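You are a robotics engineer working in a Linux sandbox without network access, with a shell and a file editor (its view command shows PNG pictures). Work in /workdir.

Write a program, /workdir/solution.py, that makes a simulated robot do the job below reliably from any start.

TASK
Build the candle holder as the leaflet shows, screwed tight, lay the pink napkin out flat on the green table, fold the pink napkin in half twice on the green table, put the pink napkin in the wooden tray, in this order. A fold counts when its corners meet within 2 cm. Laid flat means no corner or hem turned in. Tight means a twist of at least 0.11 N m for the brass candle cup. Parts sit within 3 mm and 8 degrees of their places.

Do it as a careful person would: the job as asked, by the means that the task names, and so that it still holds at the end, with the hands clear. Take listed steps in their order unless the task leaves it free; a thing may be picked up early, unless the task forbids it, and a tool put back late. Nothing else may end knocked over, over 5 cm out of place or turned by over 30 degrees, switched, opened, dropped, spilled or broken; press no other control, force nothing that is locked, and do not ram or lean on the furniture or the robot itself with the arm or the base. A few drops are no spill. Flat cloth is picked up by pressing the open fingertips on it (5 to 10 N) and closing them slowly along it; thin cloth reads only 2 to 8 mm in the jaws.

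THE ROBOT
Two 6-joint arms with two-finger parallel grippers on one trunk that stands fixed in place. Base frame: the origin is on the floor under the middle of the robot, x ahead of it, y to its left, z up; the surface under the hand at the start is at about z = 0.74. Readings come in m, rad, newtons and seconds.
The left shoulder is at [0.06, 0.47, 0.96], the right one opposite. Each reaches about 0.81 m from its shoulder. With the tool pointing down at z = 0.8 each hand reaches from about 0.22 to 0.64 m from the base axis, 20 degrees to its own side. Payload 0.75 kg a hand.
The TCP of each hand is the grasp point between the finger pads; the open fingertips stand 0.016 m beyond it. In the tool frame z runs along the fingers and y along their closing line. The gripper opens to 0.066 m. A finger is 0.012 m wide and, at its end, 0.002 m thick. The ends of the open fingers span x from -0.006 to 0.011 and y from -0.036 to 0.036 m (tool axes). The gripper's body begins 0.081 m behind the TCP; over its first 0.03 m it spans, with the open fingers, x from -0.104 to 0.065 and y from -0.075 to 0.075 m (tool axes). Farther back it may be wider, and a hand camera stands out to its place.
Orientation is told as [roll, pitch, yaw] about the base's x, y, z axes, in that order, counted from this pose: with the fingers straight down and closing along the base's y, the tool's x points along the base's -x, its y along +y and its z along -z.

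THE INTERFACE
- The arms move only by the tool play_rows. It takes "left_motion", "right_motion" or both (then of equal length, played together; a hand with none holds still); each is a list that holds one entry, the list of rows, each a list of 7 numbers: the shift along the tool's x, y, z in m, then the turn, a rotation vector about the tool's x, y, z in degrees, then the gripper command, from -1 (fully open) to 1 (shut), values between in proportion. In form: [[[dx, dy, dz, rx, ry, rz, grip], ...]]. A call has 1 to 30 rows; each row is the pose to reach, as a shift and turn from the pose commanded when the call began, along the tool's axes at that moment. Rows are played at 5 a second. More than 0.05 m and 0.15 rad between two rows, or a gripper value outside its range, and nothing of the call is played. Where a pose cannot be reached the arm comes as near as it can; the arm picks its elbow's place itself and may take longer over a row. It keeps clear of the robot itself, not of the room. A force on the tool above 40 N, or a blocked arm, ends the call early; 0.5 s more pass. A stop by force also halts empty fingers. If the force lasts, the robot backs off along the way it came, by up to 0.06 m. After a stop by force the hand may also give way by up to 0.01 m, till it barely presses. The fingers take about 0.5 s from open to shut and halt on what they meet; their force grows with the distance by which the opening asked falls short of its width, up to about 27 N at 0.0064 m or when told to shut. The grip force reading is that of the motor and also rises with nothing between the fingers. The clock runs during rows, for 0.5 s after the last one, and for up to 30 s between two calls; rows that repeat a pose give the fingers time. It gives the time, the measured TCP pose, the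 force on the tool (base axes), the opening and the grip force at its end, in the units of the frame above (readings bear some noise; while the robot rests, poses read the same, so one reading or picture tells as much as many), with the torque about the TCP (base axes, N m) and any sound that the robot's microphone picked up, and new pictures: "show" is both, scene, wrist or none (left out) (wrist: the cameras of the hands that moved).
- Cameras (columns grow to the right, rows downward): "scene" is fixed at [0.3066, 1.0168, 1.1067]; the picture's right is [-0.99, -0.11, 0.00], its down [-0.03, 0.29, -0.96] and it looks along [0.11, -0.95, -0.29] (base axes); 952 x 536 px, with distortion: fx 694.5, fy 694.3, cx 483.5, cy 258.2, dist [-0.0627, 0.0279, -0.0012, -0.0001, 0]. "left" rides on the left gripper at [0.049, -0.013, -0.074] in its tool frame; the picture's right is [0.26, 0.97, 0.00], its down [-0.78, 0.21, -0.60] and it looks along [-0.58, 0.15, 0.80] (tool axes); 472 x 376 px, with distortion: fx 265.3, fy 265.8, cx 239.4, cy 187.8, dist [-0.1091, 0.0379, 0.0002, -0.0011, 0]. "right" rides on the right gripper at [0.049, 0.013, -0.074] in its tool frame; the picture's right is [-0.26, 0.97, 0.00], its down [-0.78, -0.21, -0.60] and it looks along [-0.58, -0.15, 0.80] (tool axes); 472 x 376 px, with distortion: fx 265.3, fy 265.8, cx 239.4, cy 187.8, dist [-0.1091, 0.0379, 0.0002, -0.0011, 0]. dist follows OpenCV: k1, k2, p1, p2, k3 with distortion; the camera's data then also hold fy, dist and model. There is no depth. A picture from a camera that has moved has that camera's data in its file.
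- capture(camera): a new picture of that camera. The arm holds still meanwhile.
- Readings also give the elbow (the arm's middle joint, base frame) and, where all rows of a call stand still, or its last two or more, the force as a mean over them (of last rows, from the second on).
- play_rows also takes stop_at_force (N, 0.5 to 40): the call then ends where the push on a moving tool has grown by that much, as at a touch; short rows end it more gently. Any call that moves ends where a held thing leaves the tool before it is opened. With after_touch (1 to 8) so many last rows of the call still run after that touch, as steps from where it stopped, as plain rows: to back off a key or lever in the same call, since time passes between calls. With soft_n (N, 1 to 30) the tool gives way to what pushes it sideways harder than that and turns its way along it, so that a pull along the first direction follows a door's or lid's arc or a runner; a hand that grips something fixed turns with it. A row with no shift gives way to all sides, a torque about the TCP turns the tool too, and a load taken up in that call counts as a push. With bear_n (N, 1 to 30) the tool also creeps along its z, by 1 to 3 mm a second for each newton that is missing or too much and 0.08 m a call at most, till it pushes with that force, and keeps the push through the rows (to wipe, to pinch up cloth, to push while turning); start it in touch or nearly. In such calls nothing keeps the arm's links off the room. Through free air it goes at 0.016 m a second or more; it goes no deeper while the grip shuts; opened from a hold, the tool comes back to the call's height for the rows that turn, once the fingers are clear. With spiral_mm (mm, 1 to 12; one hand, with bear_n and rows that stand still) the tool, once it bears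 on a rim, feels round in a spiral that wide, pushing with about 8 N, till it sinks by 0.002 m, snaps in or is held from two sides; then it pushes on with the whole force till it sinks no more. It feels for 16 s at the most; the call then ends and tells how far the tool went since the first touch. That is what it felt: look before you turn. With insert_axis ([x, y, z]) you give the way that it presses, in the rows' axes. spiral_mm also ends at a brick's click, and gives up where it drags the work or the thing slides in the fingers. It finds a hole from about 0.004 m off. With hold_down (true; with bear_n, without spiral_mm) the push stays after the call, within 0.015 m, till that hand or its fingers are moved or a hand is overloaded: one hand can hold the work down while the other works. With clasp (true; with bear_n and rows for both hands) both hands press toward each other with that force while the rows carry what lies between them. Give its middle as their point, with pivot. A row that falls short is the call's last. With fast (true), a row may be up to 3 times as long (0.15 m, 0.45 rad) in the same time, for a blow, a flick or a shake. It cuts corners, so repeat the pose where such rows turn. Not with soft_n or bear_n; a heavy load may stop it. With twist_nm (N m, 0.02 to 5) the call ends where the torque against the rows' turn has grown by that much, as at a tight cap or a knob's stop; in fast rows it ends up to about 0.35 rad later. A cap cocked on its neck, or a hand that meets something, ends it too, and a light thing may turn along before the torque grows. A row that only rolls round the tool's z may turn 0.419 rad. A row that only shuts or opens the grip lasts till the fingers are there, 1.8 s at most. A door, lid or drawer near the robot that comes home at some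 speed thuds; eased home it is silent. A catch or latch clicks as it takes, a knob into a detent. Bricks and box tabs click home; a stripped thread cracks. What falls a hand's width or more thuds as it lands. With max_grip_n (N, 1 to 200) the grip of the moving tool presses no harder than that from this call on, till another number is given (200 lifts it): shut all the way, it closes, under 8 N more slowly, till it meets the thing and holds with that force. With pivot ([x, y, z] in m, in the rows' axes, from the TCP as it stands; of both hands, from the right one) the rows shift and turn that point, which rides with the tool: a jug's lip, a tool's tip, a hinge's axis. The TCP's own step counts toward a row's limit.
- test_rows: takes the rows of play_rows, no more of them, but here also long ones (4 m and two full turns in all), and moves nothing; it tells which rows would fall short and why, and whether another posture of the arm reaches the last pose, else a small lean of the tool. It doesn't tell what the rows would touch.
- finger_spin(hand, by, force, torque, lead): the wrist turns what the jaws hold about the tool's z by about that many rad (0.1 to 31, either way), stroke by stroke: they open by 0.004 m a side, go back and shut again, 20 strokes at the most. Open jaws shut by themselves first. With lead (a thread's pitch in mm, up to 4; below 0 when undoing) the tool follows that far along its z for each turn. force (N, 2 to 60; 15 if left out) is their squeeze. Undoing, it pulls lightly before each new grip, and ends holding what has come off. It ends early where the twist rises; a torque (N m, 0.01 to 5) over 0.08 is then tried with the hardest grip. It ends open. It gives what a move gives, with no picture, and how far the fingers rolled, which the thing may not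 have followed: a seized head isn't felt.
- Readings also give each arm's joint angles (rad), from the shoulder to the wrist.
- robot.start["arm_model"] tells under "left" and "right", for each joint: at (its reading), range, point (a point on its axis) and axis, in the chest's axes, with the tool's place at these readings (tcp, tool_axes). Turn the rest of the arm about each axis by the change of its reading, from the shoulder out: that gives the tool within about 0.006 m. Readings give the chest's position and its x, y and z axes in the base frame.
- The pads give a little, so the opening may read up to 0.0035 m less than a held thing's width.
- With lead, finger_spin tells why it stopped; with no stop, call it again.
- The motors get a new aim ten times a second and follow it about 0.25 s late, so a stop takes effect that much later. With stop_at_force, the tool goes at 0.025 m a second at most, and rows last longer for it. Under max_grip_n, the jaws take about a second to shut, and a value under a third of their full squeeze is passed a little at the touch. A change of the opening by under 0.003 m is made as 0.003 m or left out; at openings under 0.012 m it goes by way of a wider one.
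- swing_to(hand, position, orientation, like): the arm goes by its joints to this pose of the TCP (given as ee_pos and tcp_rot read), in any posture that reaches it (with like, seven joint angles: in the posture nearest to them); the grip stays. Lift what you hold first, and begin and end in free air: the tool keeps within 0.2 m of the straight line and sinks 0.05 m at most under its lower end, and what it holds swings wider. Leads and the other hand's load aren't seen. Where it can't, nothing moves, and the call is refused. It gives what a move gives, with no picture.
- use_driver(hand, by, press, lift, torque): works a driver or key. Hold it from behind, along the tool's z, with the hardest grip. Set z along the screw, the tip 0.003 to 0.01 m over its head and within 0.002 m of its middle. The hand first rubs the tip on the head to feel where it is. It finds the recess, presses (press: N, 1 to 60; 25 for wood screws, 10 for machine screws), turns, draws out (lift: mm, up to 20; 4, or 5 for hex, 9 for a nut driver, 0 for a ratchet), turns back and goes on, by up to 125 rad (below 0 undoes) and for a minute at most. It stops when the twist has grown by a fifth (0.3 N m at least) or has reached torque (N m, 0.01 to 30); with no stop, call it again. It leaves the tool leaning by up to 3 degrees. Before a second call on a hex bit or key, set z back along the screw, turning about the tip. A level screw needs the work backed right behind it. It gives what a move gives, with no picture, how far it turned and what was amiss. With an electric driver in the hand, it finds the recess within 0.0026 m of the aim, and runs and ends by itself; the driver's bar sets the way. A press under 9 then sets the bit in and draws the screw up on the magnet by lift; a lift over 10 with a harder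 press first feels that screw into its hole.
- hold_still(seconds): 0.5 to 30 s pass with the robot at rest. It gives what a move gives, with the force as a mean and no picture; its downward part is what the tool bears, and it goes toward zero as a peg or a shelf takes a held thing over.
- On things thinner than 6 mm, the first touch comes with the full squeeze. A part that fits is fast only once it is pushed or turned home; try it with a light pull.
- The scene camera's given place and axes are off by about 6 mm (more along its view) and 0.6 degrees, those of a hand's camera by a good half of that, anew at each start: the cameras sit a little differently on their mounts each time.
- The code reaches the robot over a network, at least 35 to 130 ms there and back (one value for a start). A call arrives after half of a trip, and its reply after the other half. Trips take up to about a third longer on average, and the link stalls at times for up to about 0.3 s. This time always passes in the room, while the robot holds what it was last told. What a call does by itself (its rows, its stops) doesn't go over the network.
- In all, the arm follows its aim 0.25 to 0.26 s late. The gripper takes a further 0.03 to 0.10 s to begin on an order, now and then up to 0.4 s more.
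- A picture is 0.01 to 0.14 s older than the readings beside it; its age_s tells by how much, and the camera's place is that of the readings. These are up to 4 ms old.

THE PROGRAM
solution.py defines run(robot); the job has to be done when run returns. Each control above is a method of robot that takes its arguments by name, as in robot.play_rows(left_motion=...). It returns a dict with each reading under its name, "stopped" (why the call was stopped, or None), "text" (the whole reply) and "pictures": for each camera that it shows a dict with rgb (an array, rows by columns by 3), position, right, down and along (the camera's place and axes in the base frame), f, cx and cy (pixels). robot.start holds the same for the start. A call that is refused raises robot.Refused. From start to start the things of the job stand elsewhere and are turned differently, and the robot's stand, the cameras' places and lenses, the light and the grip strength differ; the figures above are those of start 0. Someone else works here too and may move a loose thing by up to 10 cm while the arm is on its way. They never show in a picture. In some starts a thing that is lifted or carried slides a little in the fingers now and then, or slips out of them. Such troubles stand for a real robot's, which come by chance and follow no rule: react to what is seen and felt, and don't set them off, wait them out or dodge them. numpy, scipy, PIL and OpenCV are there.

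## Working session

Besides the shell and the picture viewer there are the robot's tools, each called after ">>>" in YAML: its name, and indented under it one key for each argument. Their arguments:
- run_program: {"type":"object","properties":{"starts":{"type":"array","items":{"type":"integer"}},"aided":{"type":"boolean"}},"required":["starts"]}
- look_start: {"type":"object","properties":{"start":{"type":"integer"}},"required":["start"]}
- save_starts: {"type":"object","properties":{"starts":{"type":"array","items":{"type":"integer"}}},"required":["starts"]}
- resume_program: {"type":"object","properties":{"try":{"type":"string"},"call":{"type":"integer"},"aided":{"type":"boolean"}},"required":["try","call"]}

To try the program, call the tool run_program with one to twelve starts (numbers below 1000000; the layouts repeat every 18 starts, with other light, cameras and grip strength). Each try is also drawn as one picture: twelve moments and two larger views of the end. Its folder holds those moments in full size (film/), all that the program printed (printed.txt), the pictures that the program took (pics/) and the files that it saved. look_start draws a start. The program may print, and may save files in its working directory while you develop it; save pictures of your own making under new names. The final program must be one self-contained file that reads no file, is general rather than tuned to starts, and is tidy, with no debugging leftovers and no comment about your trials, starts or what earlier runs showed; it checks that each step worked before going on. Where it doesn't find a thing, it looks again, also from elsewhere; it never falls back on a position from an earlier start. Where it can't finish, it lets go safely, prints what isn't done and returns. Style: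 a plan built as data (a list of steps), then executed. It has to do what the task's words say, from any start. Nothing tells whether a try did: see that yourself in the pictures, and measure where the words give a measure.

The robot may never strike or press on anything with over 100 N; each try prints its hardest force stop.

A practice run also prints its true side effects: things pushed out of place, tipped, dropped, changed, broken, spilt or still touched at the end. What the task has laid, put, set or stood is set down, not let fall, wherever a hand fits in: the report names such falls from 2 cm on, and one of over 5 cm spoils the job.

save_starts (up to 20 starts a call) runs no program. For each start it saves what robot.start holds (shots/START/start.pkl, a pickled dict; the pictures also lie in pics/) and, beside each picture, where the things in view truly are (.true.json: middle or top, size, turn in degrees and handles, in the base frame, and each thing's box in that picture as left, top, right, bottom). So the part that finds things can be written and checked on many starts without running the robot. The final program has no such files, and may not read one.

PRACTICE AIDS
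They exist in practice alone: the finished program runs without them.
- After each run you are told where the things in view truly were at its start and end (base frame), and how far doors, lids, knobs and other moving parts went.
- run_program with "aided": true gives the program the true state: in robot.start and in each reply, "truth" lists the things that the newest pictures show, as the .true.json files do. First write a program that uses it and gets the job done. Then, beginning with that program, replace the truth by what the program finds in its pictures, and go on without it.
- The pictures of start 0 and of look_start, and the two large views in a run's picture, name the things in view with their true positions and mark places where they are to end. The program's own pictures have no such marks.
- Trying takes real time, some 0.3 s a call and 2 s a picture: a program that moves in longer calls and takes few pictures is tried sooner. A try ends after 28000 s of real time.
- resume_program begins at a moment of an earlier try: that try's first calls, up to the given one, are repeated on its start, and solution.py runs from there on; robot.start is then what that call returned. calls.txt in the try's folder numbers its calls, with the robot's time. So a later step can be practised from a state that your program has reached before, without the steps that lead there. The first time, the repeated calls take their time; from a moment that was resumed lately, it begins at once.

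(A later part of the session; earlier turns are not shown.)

>>> run_program:
  starts: [4,22,40,58,76,94,112,130,11,29,47,1]
  aided: true

```text
start 4: the program ran to its end; ended at 450 s after 270 calls; force stops 0; side effects: none; picture: runs/051_start4/film.png
truly, at the start (base frame, m): birch foot middle [0.448, 0.24, 0.769], turned 80.0 degrees; teal leaf collar middle [0.333, 0.472, 0.746], turned 74.0 degrees; red berry ring middle [0.464, 0.46, 0.746], turned 24.0 degrees; brass drip dish middle [0.306, 0.241, 0.745], turned 159.0 degrees; short red candle middle [0.473, 0.379, 0.777], turned -174.0 degrees; brass candle cup middle [0.539, 0.205, 0.755], turned -31.0 degrees; pink napkin middle [0.377, 0.057, 0.755], its own corners [[0.406, 0.096, 0.741], [0.459, 0.038, 0.744], [0.405, -0.079, 0.741], [0.29, 0.142, 0.741]], 33% lying open; green table top [0.555, 0.05, 0.74], turned -90.0 degrees; wooden tray top [0.514, -0.271, 0.745], turned -104.0 degrees; wooden tray middle [0.514, -0.271, 0.754], turned -104.0 degrees; candle holder leaflet middle [0.766, 0.241, 0.873], turned -82.0 degrees
truly, at the end (base frame, m): birch foot middle [0.451, 0.354, 0.769], turned 76.0 degrees; teal leaf collar middle [0.335, 0.472, 0.746], turned 102.0 degrees; red berry ring middle [0.464, 0.46, 0.746], turned 24.0 degrees; brass drip dish middle [0.293, 0.334, 0.745], turned 157.0 degrees; short red candle middle [0.479, 0.404, 0.777], turned 170.0 degrees; brass candle cup middle [0.543, 0.318, 0.755], turned -35.0 degrees; pink napkin middle [0.408, 0.057, 0.743], its own corners [[0.507, -0.085, 0.741], [0.469, 0.212, 0.741], [0.468, 0.211, 0.748], [0.487, -0.07, 0.742]], 48% lying open; green table top [0.555, 0.05, 0.74], turned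 -90.0 degrees; wooden tray top [0.514, -0.271, 0.745], turned -104.0 degrees; wooden tray middle [0.514, -0.271, 0.754], turned -104.0 degrees
truly, parts that move: brown mailer left inner wall turns from 90 (shut) to 0 (open) degrees: -0 at the start, -0 to -0 on the way, -0 at the end; light switch rocker turns from -7 (shut) to 7 (open) degrees: 7 at the start, 7 to 7 on the way, 7 at the end; brown mailer left outer wall turns from 90 (shut) to 0 (open) degrees: -0 at the start, -0 to -0 on the way, -0 at the end; brown mailer left front ear turns from 90 (shut) to 0 (open) degrees: -0 at the start, -0 to -0 on the way, -0 at the end; brown mailer left back ear turns from 90 (shut) to 0 (open) degrees: 0 at the start, 0 to 0 on the way, 0 at the end
fold the napkin in half again: spoilt
left: ['late'] rt 1569

start 22: the program ran to its end; ended at 497 s after 296 calls; force stops 0; side effects: none; picture: runs/051_start22/film.png
truly, at the start (base frame, m): birch foot middle [0.448, 0.241, 0.769], turned 80.0 degrees; teal leaf collar middle [0.333, 0.473, 0.746], turned 74.0 degrees; red berry ring middle [0.464, 0.46, 0.746], turned 24.0 degrees; brass drip dish middle [0.306, 0.242, 0.745], turned 159.0 degrees; short red candle middle [0.473, 0.379, 0.777], turned -174.0 degrees; brass candle cup middle [0.539, 0.205, 0.755], turned -31.0 degrees; pink napkin middle [0.377, 0.057, 0.755], its own corners [[0.406, 0.096, 0.741], [0.459, 0.039, 0.744], [0.405, -0.079, 0.741], [0.29, 0.142, 0.741]], 33% lying open; green table top [0.555, 0.05, 0.74], turned -90.0 degrees; wooden tray top [0.515, -0.271, 0.745], turned -104.0 degrees; wooden tray middle [0.515, -0.271, 0.754], turned -104.0 degrees
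truly, at the end (base frame, m): birch foot middle [0.452, 0.353, 0.769], turned 76.0 degrees; teal leaf collar middle [0.333, 0.473, 0.746], turned 74.0 degrees; red berry ring middle [0.464, 0.46, 0.746], turned 24.0 degrees; brass drip dish middle [0.311, 0.332, 0.745], turned 153.0 degrees; short red candle middle [0.478, 0.403, 0.777], turned 165.0 degrees; brass candle cup middle [0.545, 0.319, 0.755], turned -30.0 degrees; pink napkin middle [0.39, 0.038, 0.742], its own corners [[0.426, 0.199, 0.747], [0.507, -0.076, 0.743], [0.505, -0.088, 0.741], [0.422, 0.205, 0.741]], 49% lying open; green table top [0.555, 0.05, 0.74], turned -90.0 degrees; wooden tray top [0.515, -0.271, 0.745], turned -104.0 degrees; wooden tray middle [0.515, -0.271, 0.754], turned -104.0 degrees
truly, parts that move: brown mailer left inner wall turns from 90 (shut) to 0 (open) degrees: -0 at the start, -0 to -0 on the way, -0 at the end; brown mailer left wall top turns from 90 (shut) to 0 (open) degrees: -0 at the start, -0 to -0 on the way, -0 at the end; brown mailer left outer wall turns from 90 (shut) to 0 (open) degrees: -0 at the start, -0 to -0 on the way, -0 at the end; brown mailer left back ear turns from 90 (shut) to 0 (open) degrees: 0 at the start, 0 to 0 on the way, 0 at the end; brown mailer left front ear turns from 90 (shut) to 0 (open) degrees: -0 at the start, -0 to -0 on the way, -0 at the end; light switch rocker turns from -7 (shut) to 7 (open) degrees: 7 at the start, 7 to 7 on the way, 7 at the end
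left: ['late'] rt 1572

start 40: the program ran to its end; ended at 486 s after 294 calls; force stops 0; side effects: none; picture: runs/051_start40/film.png
truly, at the start (base frame, m): birch foot middle [0.448, 0.24, 0.769], turned 80.0 degrees; teal leaf collar middle [0.333, 0.472, 0.746], turned 74.0 degrees; red berry ring middle [0.464, 0.46, 0.746], turned 24.0 degrees; brass drip dish middle [0.306, 0.241, 0.745], turned 159.0 degrees; short red candle middle [0.473, 0.379, 0.777], turned -174.0 degrees; brass candle cup middle [0.539, 0.205, 0.755], turned -31.0 degrees; pink napkin middle [0.377, 0.057, 0.755], its own corners [[0.406, 0.096, 0.741], [0.459, 0.038, 0.744], [0.405, -0.079, 0.741], [0.29, 0.142, 0.741]], 33% lying open; green table top [0.555, 0.05, 0.74], turned -90.0 degrees; wooden tray top [0.514, -0.271, 0.745], turned -104.0 degrees; wooden tray middle [0.514, -0.271, 0.754], turned -104.0 degrees
truly, at the end (base frame, m): birch foot middle [0.452, 0.353, 0.769], turned 79.0 degrees; teal leaf collar middle [0.333, 0.472, 0.746], turned 74.0 degrees; red berry ring middle [0.464, 0.46, 0.746], turned 24.0 degrees; brass drip dish middle [0.31, 0.334, 0.745], turned 155.0 degrees; short red candle middle [0.478, 0.404, 0.777], turned 175.0 degrees; brass candle cup middle [0.544, 0.318, 0.755], turned -24.0 degrees; pink napkin middle [0.381, 0.068, 0.743], its own corners [[0.419, 0.221, 0.749], [0.481, -0.055, 0.742], [0.48, -0.063, 0.741], [0.422, 0.227, 0.741]], 45% lying open; green table top [0.555, 0.05, 0.74], turned -90.0 degrees; wooden tray top [0.514, -0.271, 0.745], turned -104.0 degrees; wooden tray middle [0.514, -0.271, 0.754], turned -104.0 degrees
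truly, parts that move: light switch rocker turns from -7 (shut) to 7 (open) degrees: 7 at the start, 7 to 7 on the way, 7 at the end
left: ['late'] rt 1576

start 58: the program ran to its end; ended at 495 s after 270 calls; force stops 0; side effects: none; picture: runs/051_start58/film.png
truly, at the start (base frame, m): birch foot middle [0.448, 0.24, 0.769], turned 80.0 degrees; teal leaf collar middle [0.333, 0.472, 0.746], turned 74.0 degrees; red berry ring middle [0.464, 0.46, 0.746], turned 24.0 degrees; brass drip dish middle [0.306, 0.241, 0.745], turned 159.0 degrees; short red candle middle [0.473, 0.379, 0.777], turned -174.0 degrees; brass candle cup middle [0.539, 0.205, 0.755], turned -31.0 degrees; pink napkin middle [0.377, 0.057, 0.755], its own corners [[0.406, 0.096, 0.741], [0.459, 0.038, 0.744], [0.405, -0.079, 0.741], [0.29, 0.142, 0.741]], 33% lying open; green table top [0.555, 0.05, 0.74], turned -90.0 degrees; wooden tray top [0.514, -0.271, 0.745], turned -104.0 degrees; candle holder leaflet middle [0.766, 0.241, 0.873], turned -82.0 degrees
truly, at the end (base frame, m): birch foot middle [0.45, 0.356, 0.769], turned 73.0 degrees; teal leaf collar middle [0.333, 0.472, 0.746], turned 74.0 degrees; red berry ring middle [0.464, 0.46, 0.746], turned 24.0 degrees; brass drip dish middle [0.31, 0.331, 0.745], turned 151.0 degrees; short red candle middle [0.48, 0.405, 0.777], turned 160.0 degrees; brass candle cup middle [0.542, 0.319, 0.755], turned -56.0 degrees; pink napkin middle [0.398, 0.057, 0.743], its own corners [[0.448, 0.206, 0.745], [0.511, -0.049, 0.743], [0.511, -0.065, 0.741], [0.425, 0.224, 0.741]], 47% lying open; green table top [0.555, 0.05, 0.74], turned -90.0 degrees; wooden tray top [0.514, -0.271, 0.745],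 turned -104.0 degrees; wooden tray middle [0.514, -0.271, 0.754], turned -104.0 degrees
truly, parts that move: light switch rocker turns from -7 (shut) to 7 (open) degrees: 7 at the start, 7 to 7 on the way, 7 at the end
left: ['late'] rt 1635

start 76: the program ran to its end; ended at 543 s after 308 calls; force stops 0; side effects: none; picture: runs/051_start76/film.png
truly, at the start (base frame, m): birch foot middle [0.448, 0.24, 0.769], turned 80.0 degrees; teal leaf collar middle [0.333, 0.472, 0.746], turned 74.0 degrees; red berry ring middle [0.464, 0.46, 0.746], turned 24.0 degrees; brass drip dish middle [0.306, 0.241, 0.745], turned 159.0 degrees; short red candle middle [0.473, 0.379, 0.777], turned -174.0 degrees; brass candle cup middle [0.539, 0.205, 0.755], turned -31.0 degrees; pink napkin middle [0.377, 0.057, 0.755], its own corners [[0.406, 0.096, 0.741], [0.459, 0.038, 0.744], [0.405, -0.079, 0.741], [0.29, 0.142, 0.741]], 33% lying open; green table top [0.555, 0.05, 0.74], turned -90.0 degrees; wooden tray top [0.514, -0.271, 0.745], turned -104.0 degrees
truly, at the end (base frame, m): birch foot middle [0.452, 0.354, 0.769], turned 82.0 degrees; teal leaf collar middle [0.333, 0.472, 0.746], turned 74.0 degrees; red berry ring middle [0.464, 0.46, 0.746], turned 24.0 degrees; brass drip dish middle [0.31, 0.334, 0.745], turned 164.0 degrees; short red candle middle [0.479, 0.405, 0.777], turned 172.0 degrees; brass candle cup middle [0.546, 0.319, 0.755], turned -67.0 degrees; pink napkin middle [0.398, 0.079, 0.744], its own corners [[0.451, 0.233, 0.748], [0.496, -0.049, 0.744], [0.495, -0.063, 0.747], [0.453, 0.234, 0.741]], 45% lying open; green table top [0.555, 0.05, 0.74], turned -90.0 degrees; wooden tray top [0.514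, -0.271, 0.745], turned -104.0 degrees; wooden tray middle [0.514, -0.271, 0.754], turned -104.0 degrees
truly, parts that move: brown mailer left inner wall turns from 90 (shut) to 0 (open) degrees: -0 at the start, -0 to -0 on the way, -0 at the end; brown mailer left wall top turns from 90 (shut) to 0 (open) degrees: -0 at the start, -0 to -0 on the way, -0 at the end; brown mailer left outer wall turns from 90 (shut) to 0 (open) degrees: -0 at the start, -0 to -0 on the way, -0 at the end; brown mailer left back ear turns from 90 (shut) to 0 (open) degrees: 0 at the start, 0 to 0 on the way, 0 at the end; brown mailer left lid wing turns from 90 (shut) to 0 (open) degrees: 0 at the start, 0 to 0 on the way, 0 at the end; light switch rocker turns from -7 (shut) to 7 (open) degrees: 7 at the start, 7 to 7 on the way, 7 at the end
left: ['late'] rt 1624

start 94: the program ran to its end; ended at 532 s after 325 calls; force stops 0; side effects: none; picture: runs/051_start94/film.png
truly, at the start (base frame, m): birch foot middle [0.448, 0.241, 0.769], turned 80.0 degrees; teal leaf collar middle [0.333, 0.473, 0.746], turned 74.0 degrees; red berry ring middle [0.464, 0.46, 0.746], turned 24.0 degrees; brass drip dish middle [0.306, 0.242, 0.745], turned 159.0 degrees; short red candle middle [0.473, 0.379, 0.777], turned -174.0 degrees; brass candle cup middle [0.539, 0.205, 0.755], turned -31.0 degrees; pink napkin middle [0.377, 0.057, 0.755], its own corners [[0.406, 0.096, 0.741], [0.459, 0.039, 0.744], [0.405, -0.079, 0.741], [0.29, 0.142, 0.741]], 33% lying open; green table top [0.555, 0.05, 0.74], turned -90.0 degrees; wooden tray top [0.515, -0.271, 0.745], turned -104.0 degrees; wooden tray middle [0.515, -0.271, 0.754], turned -104.0 degrees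; candle holder leaflet middle [0.766, 0.241, 0.873], turned -82.0 degrees
truly, at the end (base frame, m): birch foot middle [0.454, 0.354, 0.769], turned 73.0 degrees; teal leaf collar middle [0.333, 0.473, 0.746], turned 74.0 degrees; red berry ring middle [0.464, 0.46, 0.746], turned 24.0 degrees; brass drip dish middle [0.31, 0.332, 0.745], turned 152.0 degrees; short red candle middle [0.48, 0.404, 0.777], turned 162.0 degrees; brass candle cup middle [0.543, 0.323, 0.755], turned -45.0 degrees; pink napkin middle [0.388, 0.055, 0.743], its own corners [[0.474, 0.179, 0.741], [0.456, -0.095, 0.742], [0.455, -0.093, 0.741], [0.459, 0.207, 0.741]], 45% lying open; green table top [0.555, 0.05, 0.74], turned -90.0 degrees; wooden tray top [0.515, -0.271, 0.745], turned -104.0 degrees; wooden tray middle [0.515, -0.271, 0.754], turned -104.0 degrees
truly, parts that move: brown mailer left inner wall turns from 90 (shut) to 0 (open) degrees: -0 at the start, -0 to -0 on the way, -0 at the end; brown mailer left wall top turns from 90 (shut) to 0 (open) degrees: -0 at the start, -0 to -0 on the way, -0 at the end; brown mailer left outer wall turns from 90 (shut) to 0 (open) degrees: -0 at the start, -0 to -0 on the way, -0 at the end; brown mailer left back ear turns from 90 (shut) to 0 (open) degrees: 0 at the start, 0 to 0 on the way, 0 at the end; brown mailer left lid wing turns from 90 (shut) to 0 (open) degrees: 0 at the start, 0 to 0 on the way, 0 at the end
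left: ['late'] rt 1503

start 112: the program ran to its end; ended at 503 s after 315 calls; force stops 0; side effects: none; picture: runs/051_start112/film.png
truly, at the start (base frame, m): birch foot middle [0.448, 0.24, 0.769], turned 80.0 degrees; teal leaf collar middle [0.333, 0.472, 0.746], turned 74.0 degrees; red berry ring middle [0.464, 0.46, 0.746], turned 24.0 degrees; brass drip dish middle [0.306, 0.241, 0.745], turned 159.0 degrees; short red candle middle [0.473, 0.379, 0.777], turned -174.0 degrees; brass candle cup middle [0.539, 0.205, 0.755], turned -31.0 degrees; pink napkin middle [0.377, 0.057, 0.755], its own corners [[0.406, 0.096, 0.741], [0.459, 0.038, 0.744], [0.405, -0.079, 0.741], [0.29, 0.142, 0.741]], 33% lying open; green table top [0.555, 0.05, 0.74], turned -90.0 degrees; wooden tray top [0.514, -0.271, 0.745], turned -104.0 degrees; wooden tray middle [0.514, -0.271, 0.754], turned -104.0 degrees
truly, at the end (base frame, m): birch foot middle [0.451, 0.354, 0.769], turned 76.0 degrees; teal leaf collar middle [0.333, 0.472, 0.746], turned 74.0 degrees; red berry ring middle [0.464, 0.46, 0.746], turned 24.0 degrees; brass drip dish middle [0.31, 0.332, 0.745], turned 152.0 degrees; short red candle middle [0.479, 0.404, 0.777], turned 167.0 degrees; brass candle cup middle [0.544, 0.319, 0.755], turned -37.0 degrees; pink napkin middle [0.407, 0.069, 0.743], its own corners [[0.468, 0.201, 0.754], [0.513, -0.059, 0.741], [0.518, -0.03, 0.741], [0.445, 0.236, 0.741]], 47% lying open; green table top [0.555, 0.05, 0.74], turned -90.0 degrees; wooden tray top [0.514, -0.271, 0.745], turned -104.0 degrees; wooden tray middle [0.514, -0.271, 0.754], turned -104.0 degrees
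truly, parts that move: brown mailer left inner wall turns from 90 (shut) to 0 (open) degrees: -0 at the start, -0 to -0 on the way, -0 at the end; brown mailer left wall top turns from 90 (shut) to 0 (open) degrees: -0 at the start, -0 to -0 on the way, -0 at the end; brown mailer left outer wall turns from 90 (shut) to 0 (open) degrees: -0 at the start, -0 to -0 on the way, -0 at the end; brown mailer left back ear turns from 90 (shut) to 0 (open) degrees: 0 at the start, 0 to 0 on the way, 0 at the end; brown mailer left front ear turns from 90 (shut) to 0 (open) degrees: -0 at the start, -0 to -0 on the way, -0 at the end; brown mailer left lid wing turns from 90 (shut) to 0 (open) degrees: 0 at the start, 0 to 0 on the way, 0 at the end; light switch rocker turns from -7 (shut) to 7 (open) degrees: 7 at the start, 7 to 7 on the way, 7 at the end
left: ['late'] rt 1501

start 130: the program ran to its end; ended at 533 s after 284 calls; force stops 0; side effects: none; picture: runs/051_start130/film.png
truly, at the start (base frame, m): birch foot middle [0.448, 0.24, 0.769], turned 80.0 degrees; teal leaf collar middle [0.333, 0.472, 0.746], turned 74.0 degrees; red berry ring middle [0.464, 0.46, 0.746], turned 24.0 degrees; brass drip dish middle [0.306, 0.241, 0.745], turned 159.0 degrees; short red candle middle [0.473, 0.379, 0.777], turned -174.0 degrees; brass candle cup middle [0.539, 0.205, 0.755], turned -31.0 degrees; pink napkin middle [0.377, 0.057, 0.755], its own corners [[0.406, 0.096, 0.741], [0.459, 0.038, 0.744], [0.405, -0.079, 0.741], [0.29, 0.142, 0.741]], 33% lying open; green table top [0.555, 0.05, 0.74], turned -90.0 degrees; wooden tray top [0.514, -0.271, 0.745], turned -104.0 degrees; wooden tray middle [0.514, -0.271, 0.754], turned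 -104.0 degrees; candle holder leaflet middle [0.766, 0.241, 0.873], turned -82.0 degrees
truly, at the end (base frame, m): birch foot middle [0.451, 0.354, 0.769], turned 79.0 degrees; teal leaf collar middle [0.333, 0.472, 0.746], turned 74.0 degrees; red berry ring middle [0.464, 0.46, 0.746], turned 24.0 degrees; brass drip dish middle [0.309, 0.334, 0.745], turned 154.0 degrees; short red candle middle [0.478, 0.405, 0.777], turned 168.0 degrees; brass candle cup middle [0.543, 0.315, 0.755], turned -25.0 degrees; pink napkin middle [0.391, 0.053, 0.743], its own corners [[0.476, 0.189, 0.747], [0.469, -0.086, 0.743], [0.464, -0.1, 0.741], [0.471, 0.203, 0.741]], 48% lying open; green table top [0.555, 0.05, 0.74], turned -90.0 degrees; wooden tray top [0.514, -0.271, 0.745], turned -104.0 degrees; wooden tray middle [0.514, -0.271, 0.754], turned -104.0 degrees
truly, parts that move: brown mailer left inner wall turns from 90 (shut) to 0 (open) degrees: -0 at the start, -0 to -0 on the way, -0 at the end; brown mailer left wall top turns from 90 (shut) to 0 (open) degrees: -0 at the start, -0 to -0 on the way, -0 at the end; brown mailer left outer wall turns from 90 (shut) to 0 (open) degrees: -0 at the start, -0 to -0 on the way, -0 at the end; brown mailer left back ear turns from 90 (shut) to 0 (open) degrees: 0 at the start, 0 to 0 on the way, 0 at the end; brown mailer left front ear turns from 90 (shut) to 0 (open) degrees: -0 at the start, -0 to -0 on the way, -0 at the end; brown mailer left lid wing turns from 90 (shut) to 0 (open) degrees: 0 at the start, 0 to 0 on the way, 0 at the end; light switch rocker turns from -7 (shut) to 7 (open) degrees: 7 at the start, 7 to 7 on the way, 7 at the end
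left: ['late'] rt 1640

start 11: the program ran to its end; ended at 543 s after 304 calls; force stops 0; side effects: none; picture: runs/051_start11/film.png
truly, at the start (base frame, m): birch foot middle [0.439, 0.361, 0.769], turned 174.0 degrees; teal leaf collar middle [0.303, 0.368, 0.746], turned 88.0 degrees; red berry ring middle [0.379, 0.206, 0.746], turned 72.0 degrees; brass drip dish middle [0.559, 0.246, 0.745], turned 171.0 degrees; short red candle middle [0.303, 0.463, 0.777], turned 33.0 degrees; brass candle cup middle [0.573, 0.148, 0.755], turned 120.0 degrees; pink napkin middle [0.395, 0.024, 0.756], its own corners [[0.436, 0.031, 0.741], [0.473, -0.026, 0.748], [0.392, -0.087, 0.741], [0.309, 0.135, 0.741]], 31% lying open; green table top [0.555, 0.0, 0.74], turned -90.0 degrees; wooden tray top [0.422, -0.355, 0.745], turned -86.0 degrees; wooden tray middle [0.422, -0.355, 0.754], turned -86.0 degrees
truly, at the end (base frame, m): birch foot middle [0.45, 0.372, 0.77], turned 168.0 degrees; teal leaf collar middle [0.303, 0.368, 0.746], turned 88.0 degrees; red berry ring middle [0.38, 0.341, 0.746], turned 54.0 degrees; brass drip dish middle [0.556, 0.357, 0.745], turned -172.0 degrees; short red candle middle [0.303, 0.463, 0.777], turned 33.0 degrees; brass candle cup middle [0.575, 0.318, 0.755], turned 131.0 degrees; pink napkin middle [0.392, 0.059, 0.742], its own corners [[0.416, 0.225, 0.742], [0.51, -0.055, 0.742], [0.512, -0.065, 0.741], [0.416, 0.226, 0.741]], 48% lying open; green table top [0.555, 0.0, 0.74], turned -90.0 degrees; wooden tray top [0.422, -0.356, 0.745], turned -87.0 degrees; wooden tray middle [0.422, -0.356, 0.754], turned -87.0 degrees
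truly, parts that move: brown mailer left inner wall turns from 90 (shut) to 0 (open) degrees: -0 at the start, -0 to -0 on the way, -0 at the end; brown mailer left outer wall turns from 90 (shut) to 0 (open) degrees: -0 at the start, -0 to -0 on the way, -0 at the end; brown mailer left front ear turns from 90 (shut) to 0 (open) degrees: -0 at the start, -0 to -0 on the way, -0 at the end; light switch rocker turns from -7 (shut) to 7 (open) degrees: 7 at the start, 7 to 7 on the way, 7 at the end
fold the napkin in half: the halves of the napkin do not meet
lay the napkin out flat: the fingers have not got the napkin
left: ['late'] rt 1730

start 29: the program ran to its end; ended at 516 s after 308 calls; force stops 0; side effects: none; picture: runs/051_start29/film.png
truly, at the start (base frame, m): birch foot middle [0.439, 0.361, 0.769], turned 174.0 degrees; teal leaf collar middle [0.303, 0.368, 0.746], turned 88.0 degrees; red berry ring middle [0.379, 0.206, 0.746], turned 72.0 degrees; brass drip dish middle [0.559, 0.246, 0.745], turned 171.0 degrees; short red candle middle [0.303, 0.463, 0.777], turned 33.0 degrees; brass candle cup middle [0.573, 0.148, 0.755], turned 120.0 degrees; pink napkin middle [0.395, 0.024, 0.756], its own corners [[0.436, 0.031, 0.741], [0.473, -0.026, 0.748], [0.392, -0.087, 0.741], [0.309, 0.135, 0.741]], 31% lying open; green table top [0.555, 0.0, 0.74], turned -90.0 degrees; wooden tray top [0.422, -0.355, 0.745], turned -86.0 degrees; wooden tray middle [0.422, -0.355, 0.754], turned -86.0 degrees
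truly, at the end (base frame, m): birch foot middle [0.451, 0.373, 0.769], turned 168.0 degrees; teal leaf collar middle [0.303, 0.368, 0.746], turned 88.0 degrees; red berry ring middle [0.38, 0.337, 0.746], turned 79.0 degrees; brass drip dish middle [0.548, 0.348, 0.745], turned -172.0 degrees; short red candle middle [0.303, 0.463, 0.777], turned 33.0 degrees; brass candle cup middle [0.58, 0.321, 0.755], turned 129.0 degrees; pink napkin middle [0.382, 0.066, 0.742], its own corners [[0.385, 0.237, 0.742], [0.522, -0.028, 0.742], [0.522, -0.033, 0.741], [0.384, 0.237, 0.741]], 50% lying open; green table top [0.555, 0.0, 0.74], turned -90.0 degrees; wooden tray top [0.422, -0.355, 0.745], turned -86.0 degrees; wooden tray middle [0.422, -0.355, 0.754], turned -86.0 degrees
truly, parts that move: light switch rocker turns from -7 (shut) to 7 (open) degrees: 7 at the start, 7 to 7 on the way, 7 at the end
left: ['late'] rt 1662

start 47: the program ran to its end; ended at 522 s after 296 calls; force stops 0; side effects: none; picture: runs/051_start47/film.png
truly, at the start (base frame, m): birch foot middle [0.439, 0.361, 0.769], turned 174.0 degrees; teal leaf collar middle [0.303, 0.368, 0.746], turned 88.0 degrees; red berry ring middle [0.379, 0.206, 0.746], turned 72.0 degrees; brass drip dish middle [0.559, 0.246, 0.745], turned 171.0 degrees; short red candle middle [0.303, 0.463, 0.777], turned 33.0 degrees; brass candle cup middle [0.573, 0.148, 0.755], turned 120.0 degrees; pink napkin middle [0.395, 0.024, 0.756], its own corners [[0.436, 0.031, 0.741], [0.473, -0.026, 0.748], [0.392, -0.087, 0.741], [0.309, 0.135, 0.741]], 31% lying open; green table top [0.555, 0.0, 0.74], turned -90.0 degrees; wooden tray top [0.422, -0.355, 0.745], turned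 -86.0 degrees; wooden tray middle [0.422, -0.355, 0.754], turned -86.0 degrees; candle holder leaflet middle [0.766, 0.185, 0.873], turned -84.0 degrees
truly, at the end (base frame, m): birch foot middle [0.451, 0.373, 0.769], turned 164.0 degrees; teal leaf collar middle [0.303, 0.368, 0.746], turned 88.0 degrees; red berry ring middle [0.381, 0.341, 0.746], turned 74.0 degrees; brass drip dish middle [0.554, 0.365, 0.745], turned 159.0 degrees; short red candle middle [0.303, 0.463, 0.777], turned 33.0 degrees; brass candle cup middle [0.594, 0.338, 0.753], turned 153.0 degrees; pink napkin middle [0.39, 0.087, 0.743], its own corners [[0.383, 0.247, 0.742], [0.523, 0.009, 0.742], [0.521, -0.008, 0.741], [0.382, 0.249, 0.741]], 45% lying open; green table top [0.555, 0.0, 0.74], turned -90.0 degrees; wooden tray top [0.422, -0.355, 0.745], turned -86.0 degrees; wooden tray middle [0.422, -0.355, 0.754], turned -86.0 degrees
truly, parts that move: brown mailer left inner wall turns from 90 (shut) to 0 (open) degrees: -0 at the start, -0 to -0 on the way, -0 at the end; brown mailer left outer wall turns from 90 (shut) to 0 (open) degrees: -0 at the start, -0 to -0 on the way, -0 at the end; brown mailer left front ear turns from 90 (shut) to 0 (open) degrees: -0 at the start, -0 to -0 on the way, -0 at the end; light switch rocker turns from -7 (shut) to 7 (open) degrees: 7 at the start, 7 to 7 on the way, 7 at the end
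left: ['late'] rt 1725

start 1: the program ran to its end; ended at 549 s after 327 calls; force stops 0; side effects: none; picture: runs/051_start1/film.png
truly, at the start (base frame, m): birch foot middle [0.542, 0.143, 0.769], turned 163.0 degrees; teal leaf collar middle [0.351, 0.387, 0.746], turned -91.0 degrees; red berry ring middle [0.491, 0.278, 0.746], turned 121.0 degrees; brass drip dish middle [0.634, 0.396, 0.745], turned -95.0 degrees; short red candle middle [0.413, 0.245, 0.777], turned -22.0 degrees; brass candle cup middle [0.474, 0.417, 0.755], turned -81.0 degrees; pink napkin middle [0.471, -0.018, 0.754], its own corners [[0.505, 0.012, 0.741], [0.566, -0.045, 0.741], [0.505, -0.158, 0.741], [0.351, 0.044, 0.741]], 36% lying open; green table top [0.605, 0.0, 0.74], turned -90.0 degrees; wooden tray top [0.477, -0.329, 0.745], turned -88.0 degrees; wooden tray middle [0.477, -0.329, 0.754], turned -88.0 degrees
truly, at the end (base frame, m): birch foot middle [0.535, 0.362, 0.769], turned 174.0 degrees; teal leaf collar middle [0.351, 0.387, 0.746], turned -91.0 degrees; red berry ring middle [0.459, 0.365, 0.746], turned -141.0 degrees; brass drip dish middle [0.634, 0.396, 0.745], turned -95.0 degrees; short red candle middle [0.404, 0.322, 0.777], turned 3.0 degrees; brass candle cup middle [0.474, 0.417, 0.755], turned -81.0 degrees; pink napkin middle [0.378, 0.057, 0.743], its own corners [[0.426, 0.213, 0.743], [0.488, -0.066, 0.741], [0.477, -0.087, 0.743], [0.419, 0.222, 0.741]], 48% lying open; green table top [0.605, 0.0, 0.74], turned -90.0 degrees; wooden tray top [0.477, -0.329, 0.745], turned -88.0 degrees; wooden tray middle [0.477, -0.329, 0.754], turned -88.0 degrees
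truly, parts that move: brown mailer left inner wall turns from 90 (shut) to 0 (open) degrees: -0 at the start, -0 to -0 on the way, -0 at the end; brown mailer left front ear turns from 90 (shut) to 0 (open) degrees: -0 at the start, -0 to -0 on the way, -0 at the end; brown mailer left outer wall turns from 90 (shut) to 0 (open) degrees: -0 at the start, -0 to -0 on the way, -0 at the end; light switch rocker turns from -7 (shut) to 7 (open) degrees: 7 at the start, 7 to 7 on the way, 7 at the end
left: ['late'] rt 1718
```

```bash
cd /workdir; cat > dev/x1.py <<'E'
import sys,glob,ast,numpy as np
X=[]
for b in sys.argv[1].split(','):
  for d in sorted(glob.glob(f'/workdir/runs/{b}_start*')):
    own=[dict(ast.literal_eval(l[2:]),run=d.split('start')[1]) for l in open(d+'/dev.txt') if l.startswith('X {')]
    print(d.split('/')[-1],len(own),' '.join(f"{1e4*x['w2'][0]:.0f}/{1e4*x['w2'][1]:.0f}" for x in own)); X+=own
def rate(S,h): 
    w=np.array([x['w2'][h] for x in S]); return f"dbl {((w>=0.0026)&(w<0.007)).mean():.2f} good {((w>=0.003)&(w<0.007)).mean():.2f} bunch {(w>=0.007).mean():.2f} empty {(w<0.0008).mean():.2f}"
for x in X: x['lean']=round(x['leans'][0]/0.35)
for k in sys.argv[2].split(','):
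    ks=k.split('+')
    for v in sorted({tuple(x[q] for q in ks) for x in X}):
        S=[x for x in X if tuple(x[q] for q in ks)==v]; print(k,v,len(S),'L',rate(S,0),'| R',rate(S,1))
E
python3 dev/x1.py 051 press,inset,deep,step,lean,shift
```

```text
051_start1 12 27/18 21/18 15/21 120/27 93/30 33/33 24/114 30/27 18/30 33/24 15/33 120/39
051_start11 6 15/19 46/27 114/30 125/34 19/27 19/30
051_start112 10 24/24 119/73 30/27 16/27 46/38 41/27 24/24 41/24 30/27 24/19
051_start130 10 24/36 12/33 126/30 126/30 27/24 21/0 24/27 45/123 0/18 3/117
051_start22 12 31/17 36/25 25/31 126/31 22/17 20/132 17/39 20/25 17/34 17/17 20/39 17/20
051_start29 10 36/27 24/18 120/18 33/24 36/24 126/30 21/24 126/30 18/27 30/33
051_start4 4 27/17 134/17 20/36 21/119
051_start40 12 30/23 35/21 16/23 23/46 25/25 23/23 25/21 30/30 23/37 23/23 32/39 110/23
051_start47 10 24/32 24/24 21/24 18/24 21/21 115/56 18/38 18/21 35/115 21/35
051_start58 10 36/16 27/18 32/25 19/39 0/21 24/26 15/13 22/25 112/32 18/20
051_start76 10 27/18 27/22 32/110 125/22 20/32 118/30 20/25 20/25 22/22 118/120
051_start94 10 18/35 35/123 42/18 28/24 21/38 24/24 18/24 28/21 18/21 14/21
press (4.0,) 31 L dbl 0.23 good 0.13 bunch 0.16 empty 0.06 | R dbl 0.55 good 0.45 bunch 0.13 empty 0.00
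press (7.0,) 33 L dbl 0.45 good 0.36 bunch 0.06 empty 0.03 | R dbl 0.33 good 0.24 bunch 0.03 empty 0.00
press (12.0,) 27 L dbl 0.22 good 0.19 bunch 0.26 empty 0.00 | R dbl 0.41 good 0.26 bunch 0.07 empty 0.00
press (18.0,) 25 L dbl 0.24 good 0.20 bunch 0.20 empty 0.00 | R dbl 0.36 good 0.28 bunch 0.12 empty 0.04
inset (0.003,) 45 L dbl 0.18 good 0.16 bunch 0.11 empty 0.07 | R dbl 0.42 good 0.31 bunch 0.11 empty 0.02
inset (0.011,) 40 L dbl 0.38 good 0.30 bunch 0.12 empty 0.00 | R dbl 0.38 good 0.28 bunch 0.07 empty 0.00
inset (0.023,) 31 L dbl 0.35 good 0.23 bunch 0.29 empty 0.00 | R dbl 0.45 good 0.35 bunch 0.06 empty 0.00
deep (False,) 42 L dbl 0.33 good 0.21 bunch 0.10 empty 0.05 | R dbl 0.38 good 0.24 bunch 0.07 empty 0.00
deep (True,) 74 L dbl 0.27 good 0.23 bunch 0.20 empty 0.01 | R dbl 0.43 good 0.35 bunch 0.09 empty 0.01
step (0.0041,) 78 L dbl 0.27 good 0.23 bunch 0.15 empty 0.03 | R dbl 0.46 good 0.35 bunch 0.09 empty 0.00
step (0.012,) 38 L dbl 0.34 good 0.21 bunch 0.18 empty 0.03 | R dbl 0.32 good 0.24 bunch 0.08 empty 0.03
lean (-1,) 23 L dbl 0.13 good 0.09 bunch 0.09 empty 0.00 | R dbl 0.48 good 0.43 bunch 0.09 empty 0.00
lean (0,) 89 L dbl 0.33 good 0.26 bunch 0.19 empty 0.03 | R dbl 0.39 good 0.28 bunch 0.09 empty 0.01
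lean (1,) 4 L dbl 0.50 good 0.25 bunch 0.00 empty 0.00 | R dbl 0.50 good 0.25 bunch 0.00 empty 0.00
shift (-0.04,) 36 L dbl 0.28 good 0.19 bunch 0.31 empty 0.03 | R dbl 0.39 good 0.28 bunch 0.14 empty 0.00
shift (0.0,) 63 L dbl 0.35 good 0.29 bunch 0.13 empty 0.03 | R dbl 0.44 good 0.32 bunch 0.05 empty 0.00
shift (0.04,) 17 L dbl 0.12 good 0.06 bunch 0.00 empty 0.00 | R dbl 0.35 good 0.35 bunch 0.12 empty 0.06
```

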